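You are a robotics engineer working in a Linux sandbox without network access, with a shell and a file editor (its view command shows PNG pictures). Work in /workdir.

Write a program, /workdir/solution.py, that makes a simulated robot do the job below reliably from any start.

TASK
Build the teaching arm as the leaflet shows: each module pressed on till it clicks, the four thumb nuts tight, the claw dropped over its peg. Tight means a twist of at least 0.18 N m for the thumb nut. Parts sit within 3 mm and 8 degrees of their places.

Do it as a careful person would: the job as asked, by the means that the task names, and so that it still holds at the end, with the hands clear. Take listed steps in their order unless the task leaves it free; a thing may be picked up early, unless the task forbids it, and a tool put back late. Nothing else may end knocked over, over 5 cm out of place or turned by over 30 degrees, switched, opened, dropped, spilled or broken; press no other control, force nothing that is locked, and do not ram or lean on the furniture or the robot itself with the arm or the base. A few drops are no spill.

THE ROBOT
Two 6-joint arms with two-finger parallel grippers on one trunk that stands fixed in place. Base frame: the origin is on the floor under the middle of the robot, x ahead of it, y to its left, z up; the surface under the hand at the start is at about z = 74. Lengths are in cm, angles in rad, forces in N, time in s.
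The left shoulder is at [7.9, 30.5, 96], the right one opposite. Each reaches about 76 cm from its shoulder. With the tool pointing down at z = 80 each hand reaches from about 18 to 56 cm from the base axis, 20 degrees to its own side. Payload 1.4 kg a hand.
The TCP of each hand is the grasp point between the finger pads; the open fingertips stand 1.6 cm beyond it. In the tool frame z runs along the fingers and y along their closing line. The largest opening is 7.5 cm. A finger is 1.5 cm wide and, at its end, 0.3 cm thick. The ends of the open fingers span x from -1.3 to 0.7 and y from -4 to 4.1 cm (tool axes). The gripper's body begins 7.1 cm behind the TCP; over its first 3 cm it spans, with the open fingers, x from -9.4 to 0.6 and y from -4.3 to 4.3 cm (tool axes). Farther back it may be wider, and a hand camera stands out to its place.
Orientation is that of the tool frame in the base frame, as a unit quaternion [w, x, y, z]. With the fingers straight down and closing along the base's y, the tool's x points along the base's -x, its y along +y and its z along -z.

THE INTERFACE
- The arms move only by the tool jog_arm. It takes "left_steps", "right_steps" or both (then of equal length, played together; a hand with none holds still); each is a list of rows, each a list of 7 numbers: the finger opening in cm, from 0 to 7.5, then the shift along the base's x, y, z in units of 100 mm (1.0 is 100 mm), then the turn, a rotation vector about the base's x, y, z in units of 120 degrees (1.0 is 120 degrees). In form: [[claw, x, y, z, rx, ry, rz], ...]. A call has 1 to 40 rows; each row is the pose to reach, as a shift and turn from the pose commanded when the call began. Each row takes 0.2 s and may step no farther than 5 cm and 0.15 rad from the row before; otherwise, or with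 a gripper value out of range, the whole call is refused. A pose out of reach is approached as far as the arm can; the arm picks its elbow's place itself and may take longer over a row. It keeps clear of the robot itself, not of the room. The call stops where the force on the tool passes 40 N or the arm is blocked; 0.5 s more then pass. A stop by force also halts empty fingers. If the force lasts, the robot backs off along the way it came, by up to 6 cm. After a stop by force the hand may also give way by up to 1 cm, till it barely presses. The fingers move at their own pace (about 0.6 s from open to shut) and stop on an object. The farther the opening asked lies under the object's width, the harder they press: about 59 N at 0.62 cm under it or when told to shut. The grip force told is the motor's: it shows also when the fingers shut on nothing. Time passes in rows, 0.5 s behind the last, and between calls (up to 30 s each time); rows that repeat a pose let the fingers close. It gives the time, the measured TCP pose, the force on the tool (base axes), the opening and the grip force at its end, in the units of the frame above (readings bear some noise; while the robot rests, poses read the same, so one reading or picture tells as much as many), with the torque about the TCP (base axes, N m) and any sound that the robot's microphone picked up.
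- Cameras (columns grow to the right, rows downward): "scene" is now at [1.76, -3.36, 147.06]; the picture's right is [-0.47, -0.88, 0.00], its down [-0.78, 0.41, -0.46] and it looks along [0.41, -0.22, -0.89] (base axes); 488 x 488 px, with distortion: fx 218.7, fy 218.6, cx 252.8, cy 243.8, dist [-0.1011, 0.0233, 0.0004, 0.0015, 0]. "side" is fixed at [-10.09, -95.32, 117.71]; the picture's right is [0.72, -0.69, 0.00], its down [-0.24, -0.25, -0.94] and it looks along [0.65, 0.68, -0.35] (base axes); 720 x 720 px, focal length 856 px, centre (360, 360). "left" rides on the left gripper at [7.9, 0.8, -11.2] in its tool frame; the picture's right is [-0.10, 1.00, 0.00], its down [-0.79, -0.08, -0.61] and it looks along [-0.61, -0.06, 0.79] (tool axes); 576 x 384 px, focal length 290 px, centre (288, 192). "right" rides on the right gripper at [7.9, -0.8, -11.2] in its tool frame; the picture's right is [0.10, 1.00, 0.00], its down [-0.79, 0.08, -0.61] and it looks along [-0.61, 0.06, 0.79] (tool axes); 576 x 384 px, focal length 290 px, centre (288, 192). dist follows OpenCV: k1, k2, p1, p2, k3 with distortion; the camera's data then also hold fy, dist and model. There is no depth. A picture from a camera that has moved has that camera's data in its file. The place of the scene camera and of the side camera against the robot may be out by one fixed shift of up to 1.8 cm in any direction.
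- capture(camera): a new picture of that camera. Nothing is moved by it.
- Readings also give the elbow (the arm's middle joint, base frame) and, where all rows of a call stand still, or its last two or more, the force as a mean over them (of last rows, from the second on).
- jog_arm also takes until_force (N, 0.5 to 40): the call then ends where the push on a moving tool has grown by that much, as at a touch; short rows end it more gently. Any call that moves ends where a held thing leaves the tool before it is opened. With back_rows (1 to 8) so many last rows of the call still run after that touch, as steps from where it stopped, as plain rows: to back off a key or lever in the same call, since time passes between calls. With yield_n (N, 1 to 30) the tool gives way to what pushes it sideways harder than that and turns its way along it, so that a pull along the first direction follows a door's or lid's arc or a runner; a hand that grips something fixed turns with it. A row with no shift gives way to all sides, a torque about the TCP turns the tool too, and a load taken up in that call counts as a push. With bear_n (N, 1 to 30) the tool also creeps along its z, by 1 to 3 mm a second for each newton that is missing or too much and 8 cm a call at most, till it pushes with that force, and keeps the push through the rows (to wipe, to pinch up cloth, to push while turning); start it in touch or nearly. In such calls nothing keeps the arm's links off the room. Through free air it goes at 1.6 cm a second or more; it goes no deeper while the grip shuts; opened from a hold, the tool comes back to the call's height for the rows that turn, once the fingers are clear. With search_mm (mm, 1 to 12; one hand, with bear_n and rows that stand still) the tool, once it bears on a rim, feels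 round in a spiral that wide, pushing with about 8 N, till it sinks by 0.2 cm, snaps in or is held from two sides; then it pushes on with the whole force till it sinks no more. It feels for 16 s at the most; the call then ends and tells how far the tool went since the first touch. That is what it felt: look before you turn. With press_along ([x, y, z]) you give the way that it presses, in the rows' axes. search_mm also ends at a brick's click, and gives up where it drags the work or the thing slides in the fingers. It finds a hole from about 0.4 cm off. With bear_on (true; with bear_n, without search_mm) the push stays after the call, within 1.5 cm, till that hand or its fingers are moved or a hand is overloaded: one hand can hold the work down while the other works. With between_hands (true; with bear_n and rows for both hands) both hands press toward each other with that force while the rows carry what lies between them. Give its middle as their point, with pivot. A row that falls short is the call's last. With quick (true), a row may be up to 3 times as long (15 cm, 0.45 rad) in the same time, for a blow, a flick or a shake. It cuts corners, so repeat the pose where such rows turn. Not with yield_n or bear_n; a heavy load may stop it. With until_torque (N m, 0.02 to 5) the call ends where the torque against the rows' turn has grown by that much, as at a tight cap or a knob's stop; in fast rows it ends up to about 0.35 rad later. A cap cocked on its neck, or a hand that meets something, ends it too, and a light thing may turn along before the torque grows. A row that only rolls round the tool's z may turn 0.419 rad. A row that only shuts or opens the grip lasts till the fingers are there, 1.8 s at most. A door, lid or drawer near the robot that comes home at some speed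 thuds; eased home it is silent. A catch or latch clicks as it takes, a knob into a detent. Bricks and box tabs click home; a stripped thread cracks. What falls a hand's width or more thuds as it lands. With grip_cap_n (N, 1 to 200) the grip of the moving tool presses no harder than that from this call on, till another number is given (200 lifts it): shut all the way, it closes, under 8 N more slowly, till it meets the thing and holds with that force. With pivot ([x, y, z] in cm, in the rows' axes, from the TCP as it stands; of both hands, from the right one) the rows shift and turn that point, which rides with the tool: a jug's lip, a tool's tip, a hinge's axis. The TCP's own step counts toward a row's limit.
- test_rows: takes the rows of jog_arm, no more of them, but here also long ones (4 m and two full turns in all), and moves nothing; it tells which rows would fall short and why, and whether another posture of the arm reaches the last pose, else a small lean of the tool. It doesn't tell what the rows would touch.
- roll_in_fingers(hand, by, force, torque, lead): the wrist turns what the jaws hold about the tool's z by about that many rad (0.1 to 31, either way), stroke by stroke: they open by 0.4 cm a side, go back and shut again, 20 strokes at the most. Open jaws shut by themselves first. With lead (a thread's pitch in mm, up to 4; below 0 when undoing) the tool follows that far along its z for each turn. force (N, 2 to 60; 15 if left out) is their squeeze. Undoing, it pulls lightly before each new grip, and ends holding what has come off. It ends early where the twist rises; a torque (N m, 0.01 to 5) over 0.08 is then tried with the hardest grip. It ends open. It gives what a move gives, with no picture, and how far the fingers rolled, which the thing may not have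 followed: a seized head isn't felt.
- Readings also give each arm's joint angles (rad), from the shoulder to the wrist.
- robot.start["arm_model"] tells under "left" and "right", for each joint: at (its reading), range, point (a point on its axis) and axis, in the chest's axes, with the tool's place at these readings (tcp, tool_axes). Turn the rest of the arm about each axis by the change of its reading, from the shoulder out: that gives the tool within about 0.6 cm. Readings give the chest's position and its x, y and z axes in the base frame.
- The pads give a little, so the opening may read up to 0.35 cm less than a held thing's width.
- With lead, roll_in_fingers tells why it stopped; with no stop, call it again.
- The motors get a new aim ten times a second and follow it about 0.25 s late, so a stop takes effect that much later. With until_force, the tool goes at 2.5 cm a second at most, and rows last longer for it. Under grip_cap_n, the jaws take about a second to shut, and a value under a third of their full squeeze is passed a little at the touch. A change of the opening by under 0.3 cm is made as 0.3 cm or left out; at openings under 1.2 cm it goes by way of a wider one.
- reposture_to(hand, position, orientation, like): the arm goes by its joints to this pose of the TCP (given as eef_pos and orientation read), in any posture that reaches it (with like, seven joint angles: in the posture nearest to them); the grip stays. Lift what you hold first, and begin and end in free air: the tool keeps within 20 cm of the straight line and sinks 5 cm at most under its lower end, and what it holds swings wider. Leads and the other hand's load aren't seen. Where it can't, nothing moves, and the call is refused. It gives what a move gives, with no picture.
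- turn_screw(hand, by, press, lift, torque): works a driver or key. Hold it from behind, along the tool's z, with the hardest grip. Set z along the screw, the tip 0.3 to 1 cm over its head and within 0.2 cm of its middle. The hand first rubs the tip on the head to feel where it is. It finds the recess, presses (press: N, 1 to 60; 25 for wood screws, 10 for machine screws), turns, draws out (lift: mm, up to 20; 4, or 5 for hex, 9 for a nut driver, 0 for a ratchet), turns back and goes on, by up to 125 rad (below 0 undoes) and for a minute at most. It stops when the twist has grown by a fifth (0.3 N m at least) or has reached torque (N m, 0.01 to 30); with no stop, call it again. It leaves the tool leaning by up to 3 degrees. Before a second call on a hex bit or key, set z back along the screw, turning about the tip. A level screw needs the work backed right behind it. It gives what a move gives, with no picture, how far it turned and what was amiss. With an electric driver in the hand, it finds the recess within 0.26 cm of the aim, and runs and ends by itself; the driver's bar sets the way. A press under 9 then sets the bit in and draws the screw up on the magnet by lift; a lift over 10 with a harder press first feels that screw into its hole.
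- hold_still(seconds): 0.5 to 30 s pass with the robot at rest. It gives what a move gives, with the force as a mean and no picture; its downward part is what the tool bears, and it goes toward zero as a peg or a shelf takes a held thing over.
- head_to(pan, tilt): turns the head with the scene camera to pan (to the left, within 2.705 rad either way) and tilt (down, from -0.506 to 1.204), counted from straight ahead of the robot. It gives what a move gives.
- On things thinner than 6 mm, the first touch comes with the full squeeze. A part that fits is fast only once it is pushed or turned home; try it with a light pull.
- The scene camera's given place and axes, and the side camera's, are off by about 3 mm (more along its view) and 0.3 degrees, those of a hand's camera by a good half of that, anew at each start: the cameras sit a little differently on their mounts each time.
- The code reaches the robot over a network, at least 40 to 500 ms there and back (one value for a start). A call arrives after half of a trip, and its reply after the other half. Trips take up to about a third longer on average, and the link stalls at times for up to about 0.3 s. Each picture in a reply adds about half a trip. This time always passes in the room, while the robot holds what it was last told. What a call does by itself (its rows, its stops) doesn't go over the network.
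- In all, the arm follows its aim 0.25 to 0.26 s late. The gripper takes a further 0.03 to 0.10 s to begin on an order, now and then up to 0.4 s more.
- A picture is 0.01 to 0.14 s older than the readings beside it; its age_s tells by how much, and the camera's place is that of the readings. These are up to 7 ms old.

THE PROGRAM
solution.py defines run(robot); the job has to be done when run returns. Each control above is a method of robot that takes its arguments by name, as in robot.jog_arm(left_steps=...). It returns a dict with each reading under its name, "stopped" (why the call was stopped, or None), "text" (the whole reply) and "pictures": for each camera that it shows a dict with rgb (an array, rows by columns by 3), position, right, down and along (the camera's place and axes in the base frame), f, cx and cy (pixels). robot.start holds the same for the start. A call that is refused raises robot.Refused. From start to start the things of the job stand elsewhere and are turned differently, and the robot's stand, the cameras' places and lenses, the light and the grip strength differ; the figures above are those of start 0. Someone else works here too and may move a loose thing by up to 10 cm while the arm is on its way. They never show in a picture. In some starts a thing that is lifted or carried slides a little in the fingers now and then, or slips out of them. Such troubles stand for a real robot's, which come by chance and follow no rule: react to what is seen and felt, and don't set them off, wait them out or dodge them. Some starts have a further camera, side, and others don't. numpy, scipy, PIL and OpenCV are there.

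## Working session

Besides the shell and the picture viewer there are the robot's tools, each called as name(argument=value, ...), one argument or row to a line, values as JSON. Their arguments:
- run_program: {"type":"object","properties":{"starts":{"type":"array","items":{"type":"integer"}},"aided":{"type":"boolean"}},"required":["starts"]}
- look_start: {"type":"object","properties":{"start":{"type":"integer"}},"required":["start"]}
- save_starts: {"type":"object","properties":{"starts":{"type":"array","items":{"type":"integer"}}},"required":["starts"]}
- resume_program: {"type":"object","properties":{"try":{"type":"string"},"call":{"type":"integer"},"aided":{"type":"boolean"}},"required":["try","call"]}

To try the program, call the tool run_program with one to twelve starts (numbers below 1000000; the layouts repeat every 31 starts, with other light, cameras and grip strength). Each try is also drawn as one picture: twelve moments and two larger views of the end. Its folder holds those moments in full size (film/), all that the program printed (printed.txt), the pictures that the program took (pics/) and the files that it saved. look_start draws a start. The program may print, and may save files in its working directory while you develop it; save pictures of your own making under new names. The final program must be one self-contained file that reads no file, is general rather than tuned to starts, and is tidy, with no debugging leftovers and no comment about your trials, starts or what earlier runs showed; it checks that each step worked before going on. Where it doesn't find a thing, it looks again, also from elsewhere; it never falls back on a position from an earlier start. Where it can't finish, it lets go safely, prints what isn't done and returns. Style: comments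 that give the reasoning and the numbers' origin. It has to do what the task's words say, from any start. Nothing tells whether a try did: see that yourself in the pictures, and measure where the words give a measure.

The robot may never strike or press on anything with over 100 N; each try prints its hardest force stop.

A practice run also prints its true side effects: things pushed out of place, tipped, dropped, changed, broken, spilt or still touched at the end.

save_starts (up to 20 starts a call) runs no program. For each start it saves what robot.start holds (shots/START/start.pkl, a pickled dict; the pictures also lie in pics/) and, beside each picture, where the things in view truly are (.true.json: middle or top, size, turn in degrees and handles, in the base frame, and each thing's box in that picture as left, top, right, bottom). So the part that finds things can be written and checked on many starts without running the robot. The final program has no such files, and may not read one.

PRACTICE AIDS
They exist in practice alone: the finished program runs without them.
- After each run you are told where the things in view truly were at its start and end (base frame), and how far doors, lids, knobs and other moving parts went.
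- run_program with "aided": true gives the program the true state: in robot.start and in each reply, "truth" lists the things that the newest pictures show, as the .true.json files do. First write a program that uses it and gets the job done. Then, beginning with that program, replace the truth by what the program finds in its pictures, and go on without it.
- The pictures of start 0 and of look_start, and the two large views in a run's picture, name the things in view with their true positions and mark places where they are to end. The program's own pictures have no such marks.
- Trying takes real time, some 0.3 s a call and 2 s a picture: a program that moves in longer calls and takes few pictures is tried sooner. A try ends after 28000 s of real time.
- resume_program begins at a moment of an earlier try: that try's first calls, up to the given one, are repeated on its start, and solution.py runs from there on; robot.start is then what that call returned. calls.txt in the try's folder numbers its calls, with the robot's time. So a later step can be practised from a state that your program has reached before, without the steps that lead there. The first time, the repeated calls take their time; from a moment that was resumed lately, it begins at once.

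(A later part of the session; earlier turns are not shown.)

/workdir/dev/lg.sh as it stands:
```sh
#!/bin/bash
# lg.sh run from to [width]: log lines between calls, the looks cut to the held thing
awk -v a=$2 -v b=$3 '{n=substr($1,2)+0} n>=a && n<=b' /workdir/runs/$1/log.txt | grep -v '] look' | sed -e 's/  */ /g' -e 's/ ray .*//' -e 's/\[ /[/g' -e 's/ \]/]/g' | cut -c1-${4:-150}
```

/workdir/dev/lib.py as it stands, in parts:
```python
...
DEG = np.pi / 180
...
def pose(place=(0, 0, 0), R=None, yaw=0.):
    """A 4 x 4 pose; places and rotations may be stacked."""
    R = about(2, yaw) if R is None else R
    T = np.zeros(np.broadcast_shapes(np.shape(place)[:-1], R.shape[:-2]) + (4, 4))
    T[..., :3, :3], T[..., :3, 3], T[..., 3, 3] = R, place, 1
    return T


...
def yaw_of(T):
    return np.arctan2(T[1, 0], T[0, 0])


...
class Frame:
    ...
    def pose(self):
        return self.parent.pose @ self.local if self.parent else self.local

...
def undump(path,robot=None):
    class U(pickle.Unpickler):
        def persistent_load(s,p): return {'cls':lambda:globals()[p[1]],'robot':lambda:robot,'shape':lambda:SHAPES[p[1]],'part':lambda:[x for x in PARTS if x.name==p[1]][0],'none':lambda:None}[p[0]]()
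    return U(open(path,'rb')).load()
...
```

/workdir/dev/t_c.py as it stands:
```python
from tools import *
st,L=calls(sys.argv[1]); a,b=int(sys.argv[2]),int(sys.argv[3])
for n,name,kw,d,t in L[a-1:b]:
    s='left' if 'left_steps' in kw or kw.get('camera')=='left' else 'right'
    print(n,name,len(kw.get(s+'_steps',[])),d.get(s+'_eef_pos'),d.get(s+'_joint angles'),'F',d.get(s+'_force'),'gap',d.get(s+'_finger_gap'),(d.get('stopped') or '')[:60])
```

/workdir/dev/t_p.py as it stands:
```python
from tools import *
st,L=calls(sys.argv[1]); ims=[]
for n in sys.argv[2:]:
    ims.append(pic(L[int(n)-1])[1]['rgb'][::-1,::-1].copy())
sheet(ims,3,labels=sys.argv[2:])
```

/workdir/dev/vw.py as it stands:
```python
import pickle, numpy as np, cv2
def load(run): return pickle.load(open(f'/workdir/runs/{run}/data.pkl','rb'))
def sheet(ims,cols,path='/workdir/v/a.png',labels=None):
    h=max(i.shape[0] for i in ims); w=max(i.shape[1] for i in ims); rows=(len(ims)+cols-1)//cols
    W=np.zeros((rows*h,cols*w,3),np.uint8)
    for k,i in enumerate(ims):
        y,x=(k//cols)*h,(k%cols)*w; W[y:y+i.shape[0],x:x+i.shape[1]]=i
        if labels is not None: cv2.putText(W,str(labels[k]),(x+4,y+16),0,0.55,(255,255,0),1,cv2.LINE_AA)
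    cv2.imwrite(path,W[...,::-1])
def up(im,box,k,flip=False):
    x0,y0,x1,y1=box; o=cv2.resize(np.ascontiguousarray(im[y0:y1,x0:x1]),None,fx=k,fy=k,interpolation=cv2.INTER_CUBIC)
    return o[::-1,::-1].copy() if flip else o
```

View /workdir/v/a.png

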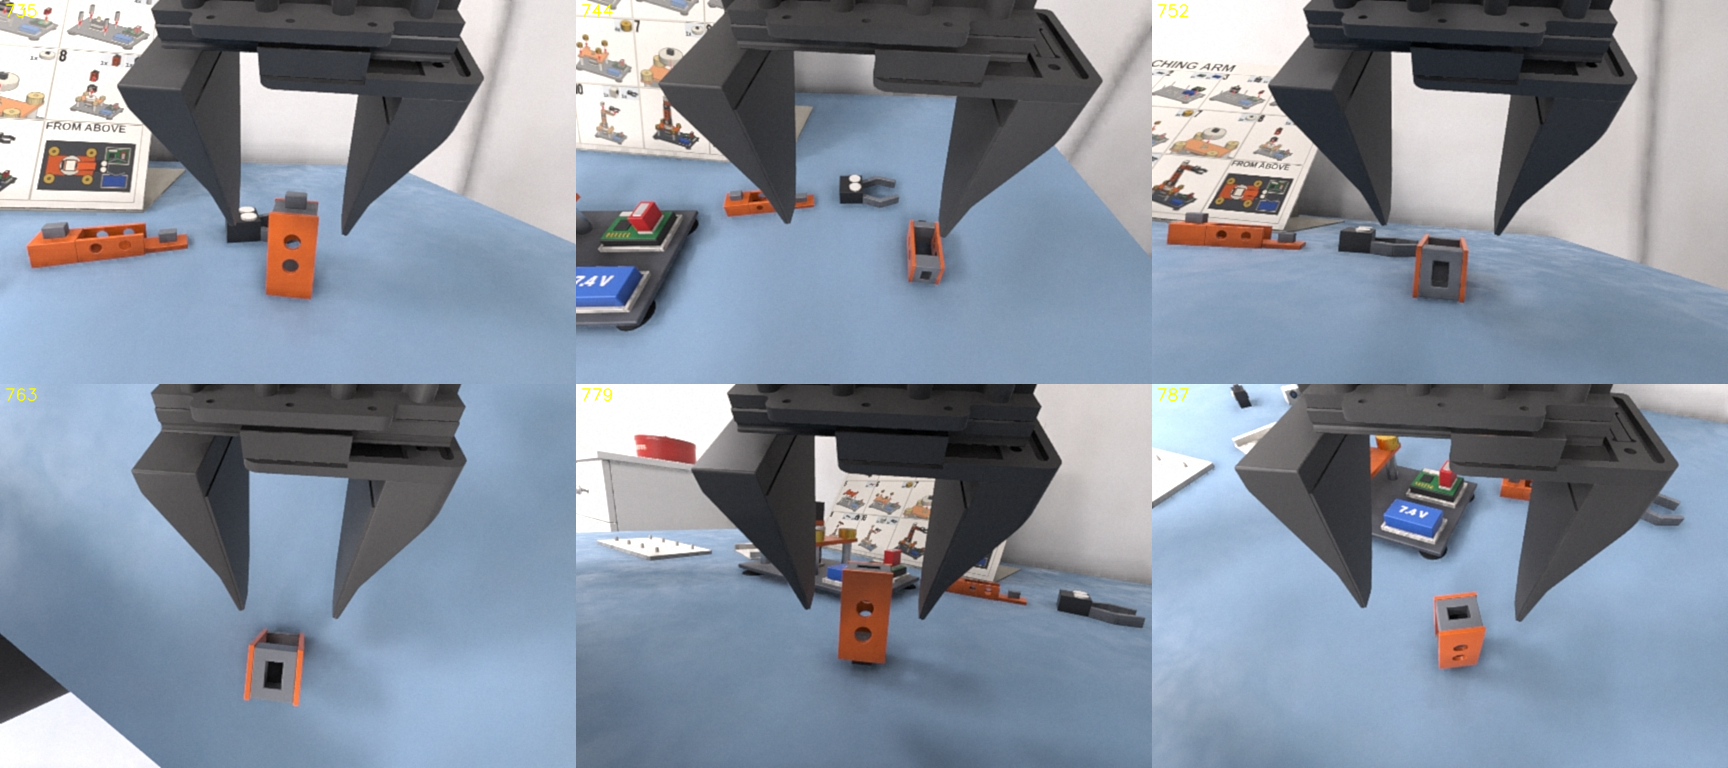

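```bash
cd /workdir; grep "=====\|SETBACK\|SEEK\|examined\|find" runs/036_start259/log.txt | sed -n '/shoulder/,$p' | cut -c1-170 | head -70
```

```text
[615 1340s] ===== shoulder right 90 15 cost 0.2 6.6 5.6
[617 1345s]    find head [(0, 19.8)]
[623 1358s] SETBACK shoulder stopped in row 6 (right hand): the held thing left the tool; the commanded pose is now the measured one | fit:2535 set_on:2510 bring:2257 tra
[624 1359s] SEEK shoulder [ 54.01 -50.93  74.03]
[626 1362s]    find shoulder [(0, 10.2), (1, 38.1), (1, 38.1), (3, 13.3), (3, 13.3)]
[632 1374s]    find shoulder [(1, 107.5), (1, 107.5)]
[632 1374s]    examined shoulder [ 49.88 -48.98  75.43] 89.7
[632 1374s] ===== righting shoulder 1 0
[642 1412s] SETBACK shoulder stopped in row 29 (right hand): the held thing left the tool; the commanded pose is now the measured one | fit:2535 set_on:2485 relay:2433 pu
[643 1413s] SEEK shoulder [ 44.82 -53.96  74.03]
[651 1430s]    find shoulder [(0, 105.4), (4, 30.4), (4, 30.4)]
[651 1430s]    examined shoulder [ 44.62 -53.18  74.04] 0.2
[651 1430s] ===== shoulder right 360 5 cost 1.8 5.25 4.25
[667 1466s] ===== upper right 90 30 cost 0.4 5.4 4.4
[683 1501s] ===== elbow right 90 45 cost 1.0 5.6 4.6
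[699 1537s] ===== forearm right 90 25 cost 0.6 2.46 2.46
[715 1575s] SETBACK head it lies toppled over | fit:2535 set_on:2487
[715 1575s] SETBACK head it lies toppled over | fit:2535 set_on:2487
[715 1575s] SEEK head [ 69.74 -39.65  76.14]
[717 1611s]    find head [(0, 28.1), (1, 27.3), (2, 26.4), (3, 27.3), (3, 23.1), (5, 23.0)]
[719 1616s]    find head [(0, 27.0), (1, 25.6), (2, 25.4), (3, 25.7), (3, 23.7), (5, 23.6)]
[721 1625s]    find head [(0, 29.0), (1, 27.3), (2, 27.4), (3, 27.0), (4, 24.6), (5, 24.2)]
[723 1631s]    find head [(0, 27.7), (1, 27.4), (2, 26.2), (3, 27.2), (3, 22.9), (5, 23.0)]
[725 1636s]    find head [(0, 26.7), (1, 25.6), (2, 26.0), (3, 24.8), (3, 21.4), (5, 22.2)]
[727 1642s]    find head [(0, 28.0), (1, 27.5), (2, 26.3), (3, 27.2), (4, 23.0), (5, 23.0)]
[729 1647s]    find head [(0, 16.0), (1, 15.4), (2, 13.7), (3, 14.5), (4, 7.4), (5, 7.6)]
[736 1665s]    find head []
[739 1674s]    find head [(0, 27.1), (1, 25.8), (2, 25.6), (3, 25.6), (3, 24.0), (5, 23.9)]
[741 1681s]    find head [(0, 28.5), (1, 27.5), (2, 26.9), (3, 27.4), (3, 23.7), (5, 23.5)]
[743 1689s]    find head [(0, 25.8), (1, 24.7), (2, 24.5), (3, 24.8), (3, 22.9), (5, 22.6)]
[745 1692s]    find head [(0, 25.3), (1, 22.1), (2, 21.5), (3, 24.7), (4, 19.9), (5, 20.1)]
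[747 1697s]    find head []
[756 1718s]    find head []
[759 1725s]    find head []
[761 1730s]    find head []
[770 1750s]    find head []
[778 1766s]    find head []
[780 1770s]    find head []
[783 1777s]    find head [(0, 21.8), (1, 20.3), (2, 20.3), (3, 20.8), (4, 20.5), (5, 19.9)]
[789 1802s]    find head [(0, 53.5), (1, 48.6), (2, 49.1), (3, 52.3), (3, 44.3), (5, 46.4)]
[791 1808s]    find head [(0, 28.0), (1, 27.1), (2, 26.1), (3, 26.8), (3, 22.9), (5, 23.1)]
[793 1814s]    find head [(0, 27.0), (1, 25.5), (2, 25.7), (3, 24.8), (4, 21.4), (5, 21.8)]
[795 1819s]    find head [(0, 27.2), (1, 26.6), (2, 25.3), (3, 26.4), (3, 22.7), (5, 22.7)]
[797 1827s]    find head [(0, 24.8), (1, 23.0), (2, 23.6), (3, 22.8), (3, 21.3), (5, 21.4)]
[799 1832s]    find head [(0, 25.2), (1, 24.0), (2, 23.8), (3, 23.1), (4, 21.1), (5, 21.3)]
[801 1838s]    find head [(0, 27.2), (1, 26.0), (2, 25.3), (3, 24.6), (3, 22.8), (5, 22.7)]
[803 1843s]    find head []
[805 1847s]    find head [(0, 18.7), (1, 15.9), (2, 16.8), (3, 16.6), (4, 18.2), (5, 19.3)]
[809 1859s]    find head [(0, 35.3), (1, 34.3), (2, 32.3), (3, 33.5), (4, 36.0), (5, 36.4)]
[811 1866s]    find head [(0, 24.6), (1, 24.2), (2, 23.2), (3, 24.8), (3, 21.2), (5, 22.0)]
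[813 1874s]    find head [(0, 25.1), (1, 23.8), (2, 21.6), (3, 23.5), (4, 16.8), (5, 18.4)]
[815 1881s]    find head [(0, 19.1), (1, 18.0), (2, 18.3), (3, 17.7), (4, 12.4), (5, 14.9)]
[818 1891s]    find head []
[820 1894s]    find head []
[822 1897s]    find head []
[822 1897s] SETBACK head the head is not to be seen | fit:2533 seek:2319
[822 1897s] SEEK head [ 69.41 -39.23  76.27]
[825 1905s]    find head [(0, 27.3), (1, 26.0), (2, 26.7), (3, 27.2), (4, 21.5), (5, 22.7)]
[827 1910s]    find head [(0, 26.5), (1, 25.3), (2, 25.4), (3, 25.3), (3, 23.6), (5, 23.3)]
[829 1917s]    find head [(0, 28.9), (1, 27.2), (2, 27.4), (3, 27.2), (4, 24.3), (5, 23.4)]
[831 1924s]    find head [(0, 27.6), (1, 27.2), (2, 26.1), (3, 27.2), (3, 22.9), (5, 22.8)]
[833 1929s]    find head [(0, 27.0), (1, 25.0), (2, 25.6), (3, 24.7), (3, 21.7), (5, 22.0)]
[835 1935s]    find head [(0, 28.0), (1, 27.5), (2, 26.4), (3, 27.0), (3, 23.1), (5, 23.0)]
[837 1940s]    find head [(0, 14.3), (1, 13.6), (2, 13.6), (3, 13.1), (4, 9.4), (5, 11.3)]
[844 1958s]    find head []
[847 1967s]    find head [(0, 26.5), (1, 25.2), (2, 24.7), (3, 25.2), (3, 23.4), (5, 23.2)]
[856 1993s]    find head []
[859 2000s]    find head [(0, 24.8), (1, 23.6), (2, 23.5), (3, 23.5), (3, 22.2), (5, 21.8)]
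[861 2005s]    find head [(0, 25.4), (1, 22.8), (2, 21.2), (3, 24.9), (4, 21.4), (5, 21.0)]
[863 2009s]    find head []
```

```bash
cd /workdir; cat src/c_vision.py
```

```text
# ---------------------------------------------------------------- pictures

def colour_features(rgb):
    """Log red/green, log blue/green and log brightness: light and colour cast only shift them."""
    log = np.log(np.asarray(rgb, 'f4') + 10)
    return np.stack([log[..., 0] - log[..., 1], log[..., 2] - log[..., 1], log.mean(-1)], -1)


# Each colour's features less the table's, as they spread in hand pictures of the kit:
# three means, three standard deviations and the correlations 0-1, 0-2 and 1-2.
COLOURS = np.array([
    (0, 0, 0, .5, .5, .8, 0, 0, 0),                                 # anything
    (-.003, .003, -.061, .026, .025, .182, -.05, .09, -.11),        # table
    (.121, -.064, -1.161, .054, .055, .268, -.62, .40, -.44),       # black
    (.153, -.089, -.493, .026, .027, .167, -.08, -.03, .01),        # slate
    (.141, -.080, -.562, .033, .034, .281, -.36, .24, -.33),        # grey
    (.186, -.175, .240, .028, .026, .197, -.12, -.09, -.06),        # white
    (.755, -.656, -.277, .141, .160, .288, -.53, -.32, .17),        # orange
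    (.350, -.898, -.329, .087, .120, .289, -.12, -.12, .15),        # gold
    (-.357, -.561, -.570, .283, .104, .253, -.23, .43, -.16),       # green
    (1.174, -.023, -.882, .137, .089, .277, -.01, -.09, -.04),      # red
    (-.249, .392, -.504, .139, .110, .345, -.51, .41, -.35),        # blue
    (.167, -.139, .048, .036, .041, .195, -.59, .14, -.21),         # aluminium
    (.065, -.021, -.505, .067, .054, .232, -.80, -.24, .21),        # steel
    (.110, -.080, -.250, .060, .060, .330, -.80, .20, -.20),        # what mirrors its surroundings
    (.164, -.119, -.783, .031, .033, .215, -.30, .24, -.26),        # finger
])
TINT = COLOURS[:, :3].astype('f4')
WHITEN = np.array([np.linalg.cholesky(np.linalg.inv(
    np.outer(row[:3], row[:3]) * [[1, row[3], row[4]], [row[3], 1, row[5]], [row[4], row[5], 1]]))
    for row in COLOURS[:, 3:]], 'f4')


def misfit(features, colour):
    z = np.einsum('...i,...ij->...j', features - TINT[colour], WHITEN[colour])
    return (z * z).sum(-1)


def likeness(features, colour):
    """Log likelihood of a colour: zero at four standard deviations, long-tailed for shadows."""
    z = (features - TINT[colour]) @ WHITEN[colour]
    return (6 - 5 * np.log1p((z * z).sum(-1) / 7)).astype('f4')


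class View:
    """One hand-camera picture, its colours taken relative to the blue of the table."""

    def __init__(self, picture, table_tint):
        self.rgb = picture['rgb'].astype('f4')
        self.size = np.array(self.rgb.shape[1::-1])
        self.focal = picture['f']
        self.centre = np.array([picture['cx'], picture['cy']]) - .5
        axes = np.array([picture['right'], picture['down'], picture['along']]).T
        self.reported = pose(picture['position'], nearest_rotation(axes))
        self.features = colour_features(cv2.GaussianBlur(self.rgb, (0, 0), .6)) - table_tint

    def project(self, points):
        return points[..., :2] / np.maximum(points[..., 2:], .5) * self.focal + self.centre

    def rays(self, pixels):
        flat = (pixels.reshape(-1, 2) - self.centre) / self.focal
        return np.c_[flat, np.ones(len(flat))]

    def inside(self, pixels, margin=0):
        return ((pixels >= margin) & (pixels < self.size - 1 - margin)).all(-1)


def sample(image, pixels):
    return cv2.remap(image, pixels.astype('f4'), None, cv2.INTER_LINEAR,
                     borderMode=cv2.BORDER_REPLICATE)


class Edges:
    """The visible edge points of one shape, each with up to three steps in the picture near it."""

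    def __init__(self, view, items, k, table, reach):
        self.view, self.count = view, 0
        shape, T = items[k]
        eye = -T[:3, 3] @ T[:3, :3]
        spacing = 4 * max(np.linalg.norm(eye - shape.middle), 8) / view.focal
        points, directions = shape.outline(eye, spacing)
        seen = move(T, points)
        pixels = view.project(seen)
        tangent = view.project(move(T, points + .02 * directions)) - pixels
        keep = (seen[:, 2] > 3) & view.inside(pixels, 4)
        keep &= np.linalg.norm(tangent, axis=1) * seen[:, 2] > .005 * view.focal
        if keep.sum() < 6:
            return
        points, z, pixels, tangent = points[keep], seen[keep, 2:], pixels[keep], unit(tangent[keep])
        normal = tangent[:, ::-1] * [1, -1]

        # Rays to both sides of each point tell whether it shows, and between which colours.
        beside = pixels[:, None] + np.array([[-2.2], [-.4], [.4], [2.2]]) * normal[:, None]
        depth, colour, facing, item = (a.reshape(len(z), 4, *a.shape[1:])
                                       for a in cast(items, view.rays(beside), table))
        left, right = colour[:, 1], colour[:, 2]
        keep = (depth[:, 1:3] > z - .25).all(1)
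        keep &= ((item[:, 1:3] == k) & (depth[:, 1:3] < z + .35)).any(1)
        keep &= ~((item != k) & (depth < z - .3)).any(1)
        keep &= (left != right) | ((facing[:, 1] * facing[:, 2]).sum(1) < .8)
        if keep.sum() < 6:
            return
        self.points, self.pixels, self.normal = points[keep], pixels[keep], normal[keep]
        self.count = len(self.points)
        left, right, colour = left[keep], right[keep], colour[keep]
        vague = np.isin([left, right], (ANY, STEEL, MIRROR)).any(0)
        narrow = (colour[:, 0] != left) | (colour[:, 3] != right)
        self.trust = (np.where(left == right, .25, 1) * np.where(narrow, .4, 1)
                      * np.where(vague, .5, 1))
        self._match(tangent[keep], left, right, vague, reach)

    def _match(self, tangent, left, right, vague, reach):
        """Scores every step along each normal by its strength and the colours to its sides."""
        offsets = np.arange(-reach - 2, reach + 2.1, .5)
        line = self.pixels[:, None] + offsets[:, None] * self.normal[:, None]
        profile = sum(sample(self.view.rgb, line + s * tangent[:, None]) for s in (-1.2, 0, 1.2))
        rise = (profile[:, 5:-3] - profile[:, 3:-5]) / 3
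        strength = np.sqrt(rise.mean(-1) ** 2 + .5 * rise.var(-1))
        features = sample(self.view.features, line)
        fit = 1 / (1 + (misfit(features[:, :-8], left[:, None]) / 45) ** 2)
        fit /= 1 + (misfit(features[:, 8:], right[:, None]) / 45) ** 2
        weight = np.array([2, 2, 1.])
        wanted = (TINT[right] - TINT[left]) * weight
        got = (features[:, 7:-1] - features[:, 1:-7]) * weight
        agreement = np.clip(.2 + 1.3 * (unit(got) * unit(wanted)[:, None]).sum(-1), 0, 1)
        distinct = ~vague & (np.linalg.norm(wanted, axis=1) > .3)
        score = fit * np.where(distinct[:, None], agreement, .6) / (1 + (8 / (strength + .1)) ** 2)
        before, at, after = strength[:, :-2], strength[:, 1:-1], strength[:, 2:]
        score = score[:, 1:-1] * ((at >= before) & (at > after))
        vertex = np.clip(.5 * (before - after) / np.minimum(before - 2 * at + after, -1e-6), -1, 1)
        best = np.argsort(-score, 1)[:, :3]
        self.weights = np.take_along_axis(score, best, 1)
        self.offsets = np.take_along_axis(offsets[5:-5] + .5 * vertex, best, 1)

    def system(self, T, blur):
        """Residuals, weights and slopes for a step of the shape, given as T in camera axes."""
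        seen = move(T, self.points)
        shift = ((self.view.project(seen) - self.pixels) * self.normal).sum(1)
        residuals = self.offsets - shift[:, None]
        weights = self.weights * np.exp(-.5 * (residuals / blur) ** 2)
        total = weights.sum(1)
        self.hit = total / (total + .15)
        lateral = self.normal * self.view.focal / seen[:, 2:]
        slope = np.c_[lateral, -(lateral * seen[:, :2]).sum(1) / seen[:, 2]]
        return ((weights * residuals).sum(1) / (total + 1e-12), self.hit * self.trust,
                np.c_[slope, np.cross(seen - T[:3, 3], slope)])

    def support(self):
        """The share of the expected edges that the picture bears out."""
        return self.hit @ self.trust / self.trust.sum()


class Evidence:
    """How much better each colour explains each pixel than what is known to be there."""

    CELL = 2

    def __init__(self, view, camera, items):
        self.view, self.camera, self.to_camera = view, camera, inv(camera)
        width, height = view.size
        self.pixels = np.stack(np.meshgrid(np.arange(0, width, self.CELL),
                                           np.arange(0, height, self.CELL)), -1)
        features = view.features[::self.CELL, ::self.CELL]
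        self.like = np.stack([likeness(features, c) for c in range(len(TINT))])
        self.like[ANY] = 0
        # Beyond the table's rim anything may show, so nothing counts there.
        blue = cv2.morphologyEx((self.like[TABLE] > 2).astype('u1'), cv2.MORPH_OPEN,
                                np.ones((5, 5)))
        self.on_table = np.zeros_like(blue)
        if blue.any():
            cv2.fillConvexPoly(self.on_table, cv2.convexHull(cv2.findNonZero(blue)), 1)
        self.back = np.maximum(self.like[TABLE], 0)
        self.depth = np.full(self.back.shape, np.inf)
        self.explain(items)

    def explain(self, items):
        """Takes known things (shape, pose in the base frame) out of the running."""
        depth, colour, _, item = (a.reshape(self.back.shape + a.shape[1:]) for a in cast(
            [(s, self.to_camera @ T) for s, T in items], self.view.rays(self.pixels),
            self.to_camera @ pose(UP * TABLE_Z)))
        for c in np.unique(colour[item >= 0]):
            covered = (colour == c) & (item >= 0)
            grown = cv2.dilate(covered.astype('u1'), np.ones((3, 3))) > 0
            self.back[grown] = np.maximum(self.back, self.like[WHITE if c == ANY else c])[grown]
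        self.depth = np.minimum(self.depth, np.where(item >= 0, depth, np.inf))

    def score(self, shape, poses, thinning=1):
        """Per pose: the gain summed over the surface (cm2), the area that shows, that in all."""
        places, normals, colours, areas = (a[::thinning] for a in shape.skin())
        seen = (self.to_camera @ poses).astype('f4')
        eyes = -(seen[:, None, :3, 3] @ seen[:, :3, :3])[:, 0]
        facing = thinning * areas * np.maximum(unit(eyes - shape.middle) @ normals.T, 0)
        x, y, z = np.moveaxis(seen[:, :3, :3] @ places.T.astype('f4') + seen[:, :3, 3:], 1, 0)
        scale = self.view.focal / self.CELL / np.maximum(z, 1)
        u = (x * scale + (self.view.centre[0] / self.CELL + .5)).astype(int)
        v = (y * scale + (self.view.centre[1] / self.CELL + .5)).astype(int)
        rows, columns = self.back.shape
        inside = (u > 0) & (u < columns) & (v > 0) & (v < rows) & (z > 3)
        cell = (v * columns + u) * inside
        weight = facing * (inside & (self.depth.take(cell) > z - .5) & (colours != ANY))
        gain = self.like.take(cell + colours * self.back.size) - self.back.take(cell)
        return (np.clip(gain, -3, 3) * weight).sum(1), weight.sum(1), facing.sum(1)

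    def spots(self, shape, height):
        """Places at this height where some colour of the shape lies unexplained."""
        _, _, colours, areas = shape.skin()
        main = [c for c in set(colours) - {ANY} if areas[colours == c].sum() > .12 * areas.sum()]
        free = (self.like[main].max(0) - self.back > 1.5) & (self.on_table > 0)
        free = cv2.morphologyEx(free.astype('u1'), cv2.MORPH_OPEN, np.ones((2, 2))) > 0
        rays = self.view.rays(self.pixels[free]) @ self.camera[:3, :3].T
        rays = rays[rays[:, 2] < -.2]
        return self.camera[:3, 3] + rays * (height - self.camera[2, 3]) / rays[:, 2:]
```

```bash
cd /workdir/dev; bash lg.sh 036_start259 615 618 200; grep -h "^\[\(616\|617\) .*look" ../runs/036_start259/log.txt | cut -c1-250; grep survey ../runs/036_start259/log.txt | cut -c1-400; bash lg.sh 036_start259 715 724 150; python t_p.py 036_start259 617 717 719 721 789 809
```

```text
[615 1340s] released (-0.02 -0.02 0.05|-0.1 0.1 -0.2) 0.82 clicks 1
[615 1340s] ===== shoulder right 90 15 cost 0.2 6.6 5.6
[617 1345s] guess head 0.3 [69.94 -38.49 76.16] 5 -3
[617 1345s] find head [(0, 19.8)]
[617 1345s] guess head 0.24 [69.7 -39.03 74.03] 0 79
[617 1345s] approach (1.43 0.58 -5.83|-0.1 0.2 0.7) moved (-0.00 -0.00 -0.00|-0.0 0.0 -0.0)
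[617 1345s] look base:0.74 deck:0.83 board:0.77 battery:0.83 radio:0.78 forearm:0.79 upper:0.74 claw:0.77 shoulder:0.84 head:0.23 spacer 2:0.63 nut 2:0.80
[617 1345s] look base:0.75 deck:0.83 board:0.77 battery:0.83 radio:0.76 forearm:0.80 upper:0.74 claw:0.77 shoulder:0.84 head:0.30 spacer 2:0.66 nut 2:0.79
[617 1345s] look base:0.74 deck:0.83 board:0.76 battery:0.83 radio:0.77 forearm:0.80 upper:0.75 claw:0.77 shoulder:0.84 head:0.24 spacer 2:0.66 nut 2:0.79
[20 31s] survey {'base': (0, 0.85), 'leaflet': (1.0, 0.0), 'tray': (0.19, 0.83), 'deck': (0.88, 0.8), 'board': (0.2, 0.75), 'battery': (0.91, 0.84), 'radio': (0.2, 0.82), 'disc': (0.57, 0.85), 'forearm': (0.5, 0.79), 'upper': (0.2, 0.8), 'claw': (0.56, 0.81), 'shoulder': (0.44, 0.83), 'servo': (0.39, 0.83), 'elbow': (0.32, 0.85), 'head': (0.6, 0.4)}
[715 1575s] released (-0.00 -0.01 0.02|-0.0 0.0 -0.5) 0.64 clicks 1
[715 1575s] SETBACK head it lies toppled over | fit:2535 set_on:2487
[715 1575s] SETBACK head it lies toppled over | fit:2535 set_on:2487
[715 1575s] SEEK head [69.74 -39.65 76.14]
[717 1611s] guess head 0.38 [69.77 -39.1 76.14] 5 -25
[717 1611s] find head [(0, 28.1), (1, 27.3), (2, 26.4), (3, 27.3), (3, 23.1), (5, 23.0)]
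[717 1611s] guess head 0.22 [69.96 -19.11 74.03] 0 -5
[717 1611s] guess head 0.14 [70.31 -18.81 75.28] 1 -19
[719 1616s] guess head 0.35 [69.82 -39.02 76.14] 5 -2
[719 1616s] find head [(0, 27.0), (1, 25.6), (2, 25.4), (3, 25.7), (3, 23.7), (5, 23.6)]
[719 1616s] guess head 0.2 [75.5 -39.12 74.03] 0 -17
[719 1616s] guess head 0.28 [75.58 -38.42 75.57] 3 31
[721 1625s] guess head 0.31 [69.85 -36.88 76.13] 5 -9
[721 1625s] find head [(0, 29.0), (1, 27.3), (2, 27.4), (3, 27.0), (4, 24.6), (5, 24.2)]
[721 1625s] guess head 0.19 [69.95 -20.82 74.03] 0 -66
[721 1625s] guess head 0.19 [70.5 -19.68 75.28] 2 27
[723 1631s] guess head 0.35 [69.82 -39.2 76.14] 5 -14
[723 1631s] find head [(0, 27.7), (1, 27.4), (2, 26.2), (3, 27.2), (3, 22.9), (5, 23.0)]
[723 1631s] guess head 0.26 [69.88 -19.26 74.03] 0 -9
[723 1631s] guess head 0.14 [70.08 -18.77 75.28] 1 -18
```

View /workdir/v/a.png

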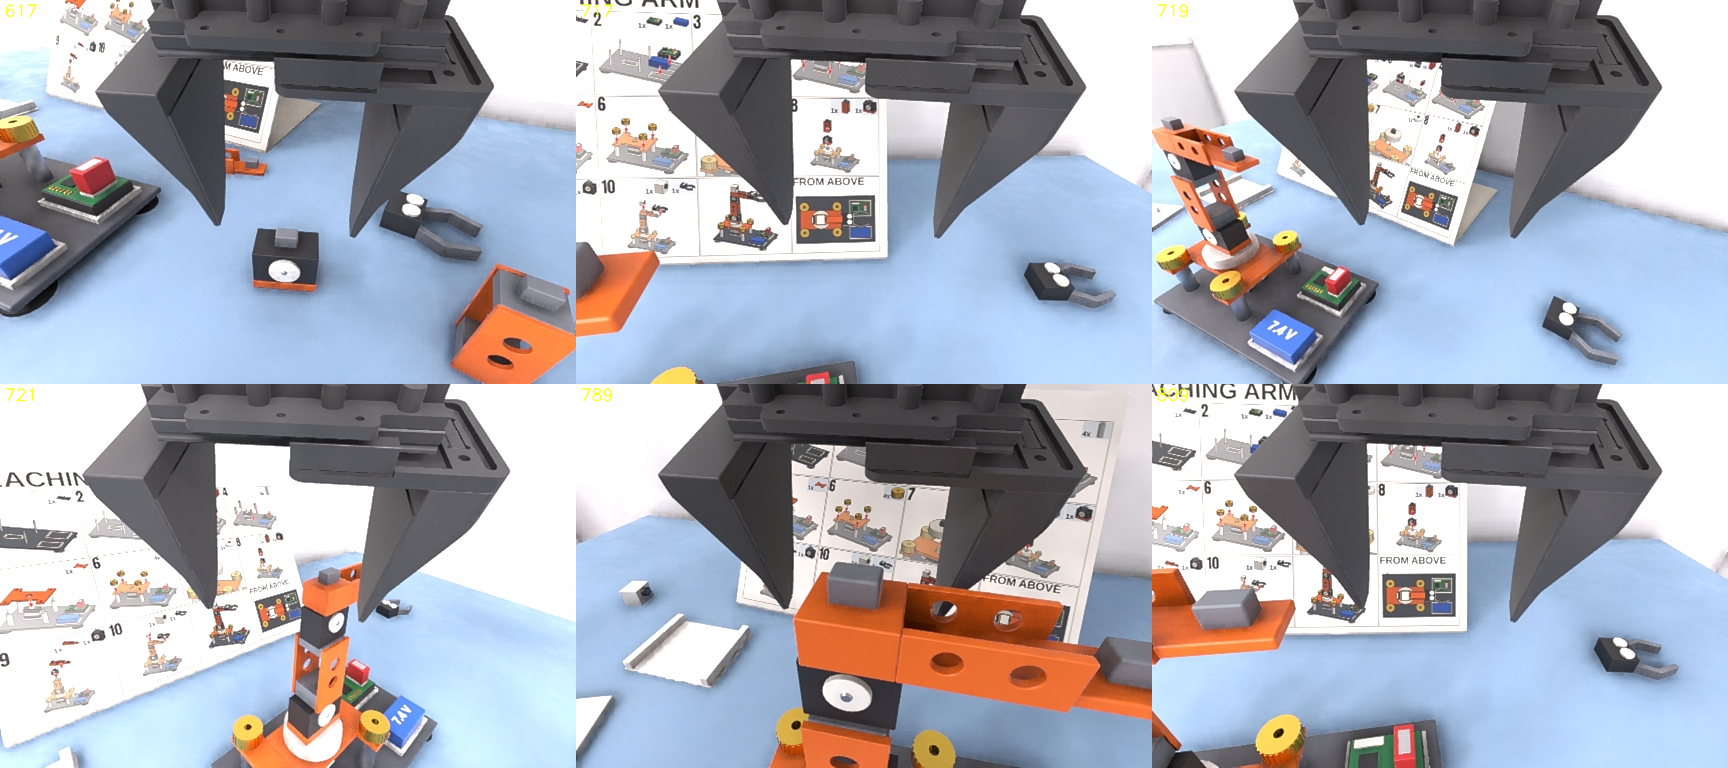

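```bash
cd /workdir/dev; bash lg.sh 036_start259 0 45 170 | head -40; cat > t_sv.py <<'E'
from tools import *
import lib
for run in sys.argv[1:]:
    path=glob.glob(f'/workdir/runs/{run}/j*boad.pkl')[0]
    job=undump(path,None); w=job.world
    b=w['base'].pose; l=w['leaflet'].pose
    print(run,'base',b[:2,3].round(1),'leaflet',l[:2,3].round(1),round(yaw_of(l)/DEG),'rel',(l-b)[:2,3].round(1),'head',w['head'].pose[:3,3].round(1), round(float(w['head'].support),2),'tint',w.arms[0].table_tint.round(2),w.arms[1].table_tint.round(2))
E
python t_sv.py $(cd ../runs; ls -d 036_* 035_*)
```

```text
[20 31s] base merits right [0.73 0.57 -0.13 0.63 0.18]
[20 31s] base merits left [0.61 0.58 0.51 0.61 0.13]
[20 31s] survey {'base': (0, 0.85), 'leaflet': (1.0, 0.0), 'tray': (0.19, 0.83), 'deck': (0.88, 0.8), 'board': (0.2, 0.75), 'battery': (0.91, 0.84), 'radio': (0.2, 0.82),
[20 31s] SEEK head [69.43 -29.82 74.03]
[23 52s] guess head 0.25 [70.05 -29.46 74.03] 0 -62
[23 52s] find head [(0, 27.4), (1, 27.0), (2, 26.8), (3, 26.7), (4, 22.7), (5, 22.8)]
[23 52s] guess head 0.26 [70.11 -20.39 74.03] 0 -30
[23 52s] guess head 0.15 [70.32 -18.9 75.28] 1 -16
[25 58s] guess head 0.34 [70.34 -28.73 74.03] 0 -66
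[25 58s] find head [(0, 27.6), (1, 26.5), (2, 27.0), (3, 26.5), (3, 23.9), (5, 23.4)]
[25 58s] guess head 0.37 [75.92 -39.48 74.03] 0 73
[25 58s] guess head 0.3 [77.53 -39.9 75.28] 2 68
[27 64s] guess head 0.28 [69.84 -29.95 74.03] 0 -76
[27 64s] find head [(0, 28.3), (1, 27.4), (2, 27.4), (3, 27.4), (4, 24.5), (5, 24.8)]
[27 64s] guess head 0.13 [74.67 -31.22 74.03] 0 -73
[27 64s] guess head 0.33 [82.21 -42.2 75.57] 3 -15
[29 70s] guess head 0.17 [70.74 -29.43 74.03] 0 -71
[29 70s] find head [(0, 27.9), (1, 26.3), (2, 27.2), (3, 26.0), (4, 22.9), (5, 22.6)]
[29 70s] guess head 0.31 [70.23 -29.13 74.03] 0 57
[29 70s] guess head 0.28 [71.11 -30. 75.28] 2 46
[31 76s] guess head 0.26 [70.09 -29.41 74.03] 0 -57
[31 76s] find head [(0, 28.1), (1, 27.2), (2, 26.9), (3, 26.8), (4, 22.8), (5, 22.3)]
[31 76s] guess head 0.33 [70.1 -28.79 74.03] 0 66
[31 76s] guess head 0.15 [69.89 -18.97 75.28] 1 -10
[33 81s] guess head 0.28 [70.59 -29.38 74.03] 0 -71
[33 81s] find head [(0, 27.7), (1, 27.1), (2, 26.8), (3, 26.8), (4, 22.9), (5, 22.3)]
[33 81s] guess head 0.29 [70.05 -20.21 74.03] 0 -38
[33 81s] guess head 0.2 [70.9 -19.22 75.28] 1 -32
[35 86s] guess head 0.27 [70.03 -29.99 74.03] 0 -76
[35 86s] find head [(0, 28.6), (1, 27.1), (2, 26.6), (3, 27.0), (4, 23.9), (5, 23.6)]
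[35 86s] guess head 0.26 [70.26 -20.48 74.03] 0 -58
[35 86s] guess head 0.18 [71.37 -19.38 75.28] 1 -52
[37 92s] guess head 0.44 [69.57 -28.66 74.03] 0 -54
[37 92s] find head [(0, 27.9), (1, 27.1), (2, 26.1), (3, 27.1), (4, 23.0), (5, 22.9)]
[37 92s] guess head 0.31 [69.92 -19.35 74.03] 0 -8
[37 92s] guess head 0.27 [70.13 -18.94 75.28] 1 -11
[39 98s] guess head 0.23 [70.51 -30.2 74.03] 0 -63
[39 98s] find head [(0, 28.6), (1, 26.5), (2, 26.6), (3, 27.2), (3, 23.1), (5, 23.1)]
[39 98s] guess head 0.26 [70.26 -20.63 74.03] 0 -55
[39 98s] guess head 0.24 [70.54 -19.41 75.57] 3 62
035_start218 base [ 51.8 -13.4] leaflet [ 74.1 -20.8] -2 rel [22.4 -7.4] head [69.1 26.5 74. ] 0.82 tint [-0.18  0.16  4.96] [-0.18  0.17  4.97]
035_start219 base [54.5  4.8] leaflet [68.8  2.1] -5 rel [14.3 -2.8] head [59.  37.1 74. ] 0.87 tint [-0.14  0.15  5.1 ] [-0.14  0.15  5.07]
035_start221 base [55.  -4.2] leaflet [69.7 -1.7] 2 rel [14.7  2.5] head [62.1 31.4 74. ] 0.85 tint [-0.19  0.2   5.24] [-0.16  0.16  5.12]
035_start224 base [48.4 -6.5] leaflet [69.1 -3.2] -5 rel [20.7  3.3] head [70.  30.7 74. ] 0.8 tint [-0.12  0.17  5.06] [-0.11  0.16  5.16]
035_start226 base [50.9 -8.2] leaflet [73.6 -9.8] 1 rel [22.7 -1.6] head [75.4 30.5 74. ] 0.86 tint [-0.15  0.13  5.11] [-0.2   0.16  5.15]
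035_start228 base [ 48.9 -26.6] leaflet [ 68. -20.] 0 rel [19.1  6.6] head [65.8 14.2 74. ] 0.86 tint [-0.18  0.18  5.01] [-0.17  0.2   4.99]
035_start230 base [51.4  4.3] leaflet [67.9 -3.3] 7 rel [16.5 -7.6] head [58.7 37.  74. ] 0.85 tint [-0.17  0.17  5.11] [-0.16  0.19  5.14]
035_start233 base [59.4 -1.5] leaflet [75.2 -1.2] 1 rel [15.9  0.3] head [64. 35. 74.] 0.84 tint [-0.14  0.17  4.94] [-0.15  0.15  4.92]
035_start236 base [49.8 -0.9] leaflet [66.  -4.5] 2 rel [16.1 -3.5] head [60.3 30.7 74. ] 0.84 tint [-0.12  0.16  5.06] [-0.17  0.2   5.15]
035_start240 base [58.1 -5.3] leaflet [ 71.9 -17.3] -2 rel [ 13.8 -12. ] head [74.7 32.4 74. ] 0.87 tint [-0.15  0.17  5.15] [-0.15  0.18  5.14]
035_start243 base [51.7 -6.6] leaflet [67.  -6.8] 5 rel [15.3 -0.2] head [64.2 34.3 74. ] 0.77 tint [-0.12  0.13  5.1 ] [-0.12  0.13  5.11]
035_start247 base [54.4 -0.1] leaflet [67.8 10.1] -5 rel [13.5 10.2] head [68.5 38.2 74. ] 0.85 tint [-0.16  0.17  5.17] [-0.18  0.18  5.06]
036_start249 base [ 51.8 -13.5] leaflet [ 74.2 -20.4] -3 rel [22.4 -7. ] head [69.2 26.3 74. ] 0.84 tint [-0.2   0.19  5.02] [-0.17  0.19  5.05]
036_start252 base [55.2 -4.3] leaflet [69.8 -0.9] 2 rel [14.6  3.4] head [62.3 31.4 74. ] 0.86 tint [-0.15  0.17  5.04] [-0.15  0.17  5.08]
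036_start254 base [53.2 -1.1] leaflet [74.6 -9.8] -9 rel [21.4 -8.8] head [59.3 30.3 74. ] 0.84 tint [-0.11  0.14  5.02] [-0.11  0.13  5.05]
036_start257 base [50.8 -8.2] leaflet [ 73. -11.] 4 rel [22.2 -2.9] head [75.3 30.5 74. ] 0.85 tint [-0.17  0.2   5.15] [-0.19  0.24  5.13]
036_start259 base [ 48.8 -26.4] leaflet [ 75.8 -21.3] 20 rel [27.   5.1] head [ 69.5 -39.5  76.4] 0.4 tint [-0.14  0.16  5.36] [-0.17  0.08  5.42]
036_start261 base [51.4  4.2] leaflet [68.  -3.1] 11 rel [16.6 -7.3] head [58.8 36.8 74. ] 0.84 tint [-0.17  0.19  5.11] [-0.2   0.19  5.19]
036_start264 base [59.3 -1.5] leaflet [75.2 -1.2] 1 rel [15.9  0.2] head [63.9 35.  74. ] 0.83 tint [-0.11  0.13  5.17] [-0.1   0.12  5.21]
036_start265 base [56.1 -3.8] leaflet [73.4 -1. ] -3 rel [17.4  2.8] head [76.6 26.9 74. ] 0.84 tint [-0.14  0.15  5.14] [-0.18  0.16  5.28]
036_start268 base [52.  -3.9] leaflet [69.8 -5.9] 9 rel [17.8 -2.1] head [66.2 38.5 74. ] 0.83 tint [-0.15  0.18  5.1 ] [-0.16  0.2   5.16]
036_start271 base [58.  -5.5] leaflet [ 72.8 -17.9] -5 rel [ 14.7 -12.4] head [74.6 32.3 74. ] 0.87 tint [-0.14  0.17  5.05] [-0.15  0.16  5.17]
036_start275 base [50.7  3.8] leaflet [68.7 -1.2] 9 rel [18.  -5.1] head [70.4 41.9 74. ] 0.83 tint [-0.13  0.13  5.03] [-0.16  0.15  5.02]
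036_start278 base [54.5  0.1] leaflet [68.1 11. ] -4 rel [13.6 10.9] head [68.4 38.5 74. ] 0.84 tint [-0.12  0.14  5.17] [-0.13  0.14  5.13]
```

```bash
cd /workdir/dev; ls; n=$(grep "HEARD.*passed its limit" ../runs/036_start261/log.txt | sed 's/\[\([0-9]*\).*/\1/'); bash lg.sh 036_start261 $((n-10)) $((n+12)) 190; python t_c.py 036_start261 $((n-3)) $((n+1)) | cut -c1-200; cat m_flip.py
```

```text
W0.pkl
W1.pkl
W10.pkl
W11.pkl
W12.pkl
W13.pkl
W14.pkl
W15.pkl
W16.pkl
W17.pkl
W18.pkl
W19.pkl
W2.pkl
W20.pkl
W21.pkl
W22.pkl
W23.pkl
W24.pkl
W25.pkl
W26.pkl
W27.pkl
W29.pkl
W3.pkl
W4.pkl
W5.pkl
W6.pkl
W7.pkl
W8.pkl
W9.pkl
__pycache__
a.txt
an2.py
an3.py
an4.py
arm.py
b.txt
ba0.py
ba1.py
ba2.py
brief.py
cam0_0.pkl
cam0_18.pkl
cam0_24.pkl
col.json
col.py
col0.json
col2.py
coldata.pkl
coldata2.pkl
comp.py
core.py
e1.py
e2.py
e3.py
e4.py
ed.py
fr.pkl
fr.py
howmany.json
kin.py
kk.py
lagan.py
lay.py
leaf.py
lg.sh
lib.py
m_cam.py
m_common.py
m_e1.py
m_e2.py
m_e3.py
m_e4.py
m_e5.py
m_e6.py
m_e7.py
m_e8.py
m_far.py
m_flip.py
m_full.py
m_mix.py
m_res.py
m_survey.py
m_sv.py
m_x.py
mk.py
names.py
ovs.py
par.json
q1.py
q2.py
q3.py
q4.py
q5.py
rec.py
res.py
resume.json
shapes.py
showcalls.py
state.pkl
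sv1.pkl
sv11.pkl
sv14.pkl
sv17.pkl
sv2.pkl
sv21.pkl
sv26.pkl
sv29.pkl
sv3.pkl
sv5.pkl
sv7.pkl
sv9.pkl
sv_sum.py
t1.py
t_218.py
t_a.py
t_b.py
t_c.py
t_d.py
t_ex.py
t_far.py
t_g.py
t_h.py
t_h2.py
t_hand.py
t_k.py
t_land.py
t_nut.py
t_nut2.py
t_off.py
t_oor.py
t_p.py
t_p2.py
t_peg.py
t_pl.py
t_plan.py
t_r.py
t_sp.py
t_survey.py
t_sv.py
t_sw.py
t_top.py
t_w.py
t_x.py
t_y.py
t_z.py
tools.py
vis.py
vw.py
[67 111s] approach (0.24 0.39 -2.22|0.3 0.5 -0.5) moved (0.00 -0.01 0.00|-0.0 -0.0 -0.0)
[68 115s] gripped 3.91 53.9 [-0.8 0.5 3.1] (-0.10 -0.02 0.15|-0.1 -0.1 0.1)
[70 116s] lifted (-0.04 -0.01 -0.08|0.1 -0.1 -0.0) 0.76 3.91
[72 124s] guess servo 0.53 [49.58 8.68 75.99] 0 -89
[72 124s] see enter F (-0.33 -0.46 2.76|-0.5 0.6 0.3) F [6.2 -3.1 4.2] aim [0. 0.]
[74 127s] guess servo 0.52 [49.57 8.66 75.99] 0 -90
[74 127s] see enter F (-0.31 -0.42 2.68|-0.6 -0.1 -0.6) F [-5.3 4.7 18.8] aim [0. 0.]
[76 130s] guess servo 0.53 [49.48 8.75 75.03] 0 -90
[76 130s] guess base 0.81 [51.38 4.14 74.01] 0 -90
[76 130s] see enter F (-0.33 -0.35 2.67|-0.6 -0.0 -0.6) F [-1.4 3.6 31.] aim [0. 0.]
[77 135s] HEARD None stopped in row 4 (left hand): the force on the tool passed its limit at 46 N (the readings are from after the stop); the commanded pose is now the measured one
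[78 136s] SETBACK servo stopped in row 4 (left hand): the force on the tool passed its limit at 46 N (the readings are from after the stop); the commanded pose is now the measured one | fit:
[81 142s] guess servo 0.81 [36.13 12.8 74.17] 0 -120
[81 142s] SLID (0.49 -0.01 2.08|0.1 0.4 0.0) 0.38534190893768155 0.8127655532838511
[83 147s] down -0.1 [-2. 3.7 27.2] 12.8
[85 150s] ===== servo left 90 15 cost 0.2 6.4 5.4
[87 151s] approach (1.71 -0.78 -4.73|-0.6 -1.2 0.2) moved (0.01 0.02 0.00|-0.0 -0.0 -0.0)
[89 154s] approach (0.34 -0.29 -2.17|0.3 0.6 -0.2) moved (0.01 0.02 0.00|-0.0 -0.0 -0.0)
74 capture 0 None None F None gap None 
75 jog_arm 4 [50.63, 7.92, 80.04] [0.424, 1.073, 0.0, 0.906, 1.009, 1.571, 0.407] F [-1.4, 3.6, 31.0] gap 3.88 
76 capture 0 None None F None gap None 
77 jog_arm 4 [50.91, 7.85, 80.78] [0.426, 1.061, 0.0, 0.897, 1.014, 1.578, 0.408] F [-0.8, 0.0, 13.1] gap 3.88 stopped in row 4 (left hand): the force on the tool passed i
78 jog_arm 4 [50.71, 7.97, 81.89] [0.426, 1.056, 0.0, 0.862, 1.066, 1.578, 0.408] F [-7.5, 4.4, -1.7] gap 3.88 
@guarded
def run(robot):
    job=Job(robot); world=job.world; job.survey()
    for part in PARTS[:9]:
        if not job.fit(part): return
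        job.done.append(part)
    Job.tighten=lambda self,part: log('##### threaded',part.name)
    for part in PARTS[9:12]:
        thing=world[part.name]; job.failures=0
        dump(job, f'j{ROBOT.n}_{part.name[:3] + part.name[-1]}.pkl')
        try:
            _,spot,plan=plan_stopover(world,part,thing.pose,world['base'].pose@part.seat,job.whim)
            job.relay(part,spot,plan)
            thing.local=thing.shape.overturned(thing.local)
            for _ in range(2):
                r=plan_righting(world,part,thing.pose,job.whim); log('##### flipping',part.name,rest_of(thing.pose),r and rest_of(r[0]))
                job.relay(part,*r)
        except Exception as e:
            log('##### SETBACK',e,'|',' '.join(f'{f.name}:{f.lineno}' for f in traceback.extract_tb(e.__traceback__)))
            job.free_hands()
        log('##### fit',part.name,job.fit(part))
    job.done=PARTS; job.finish()
```

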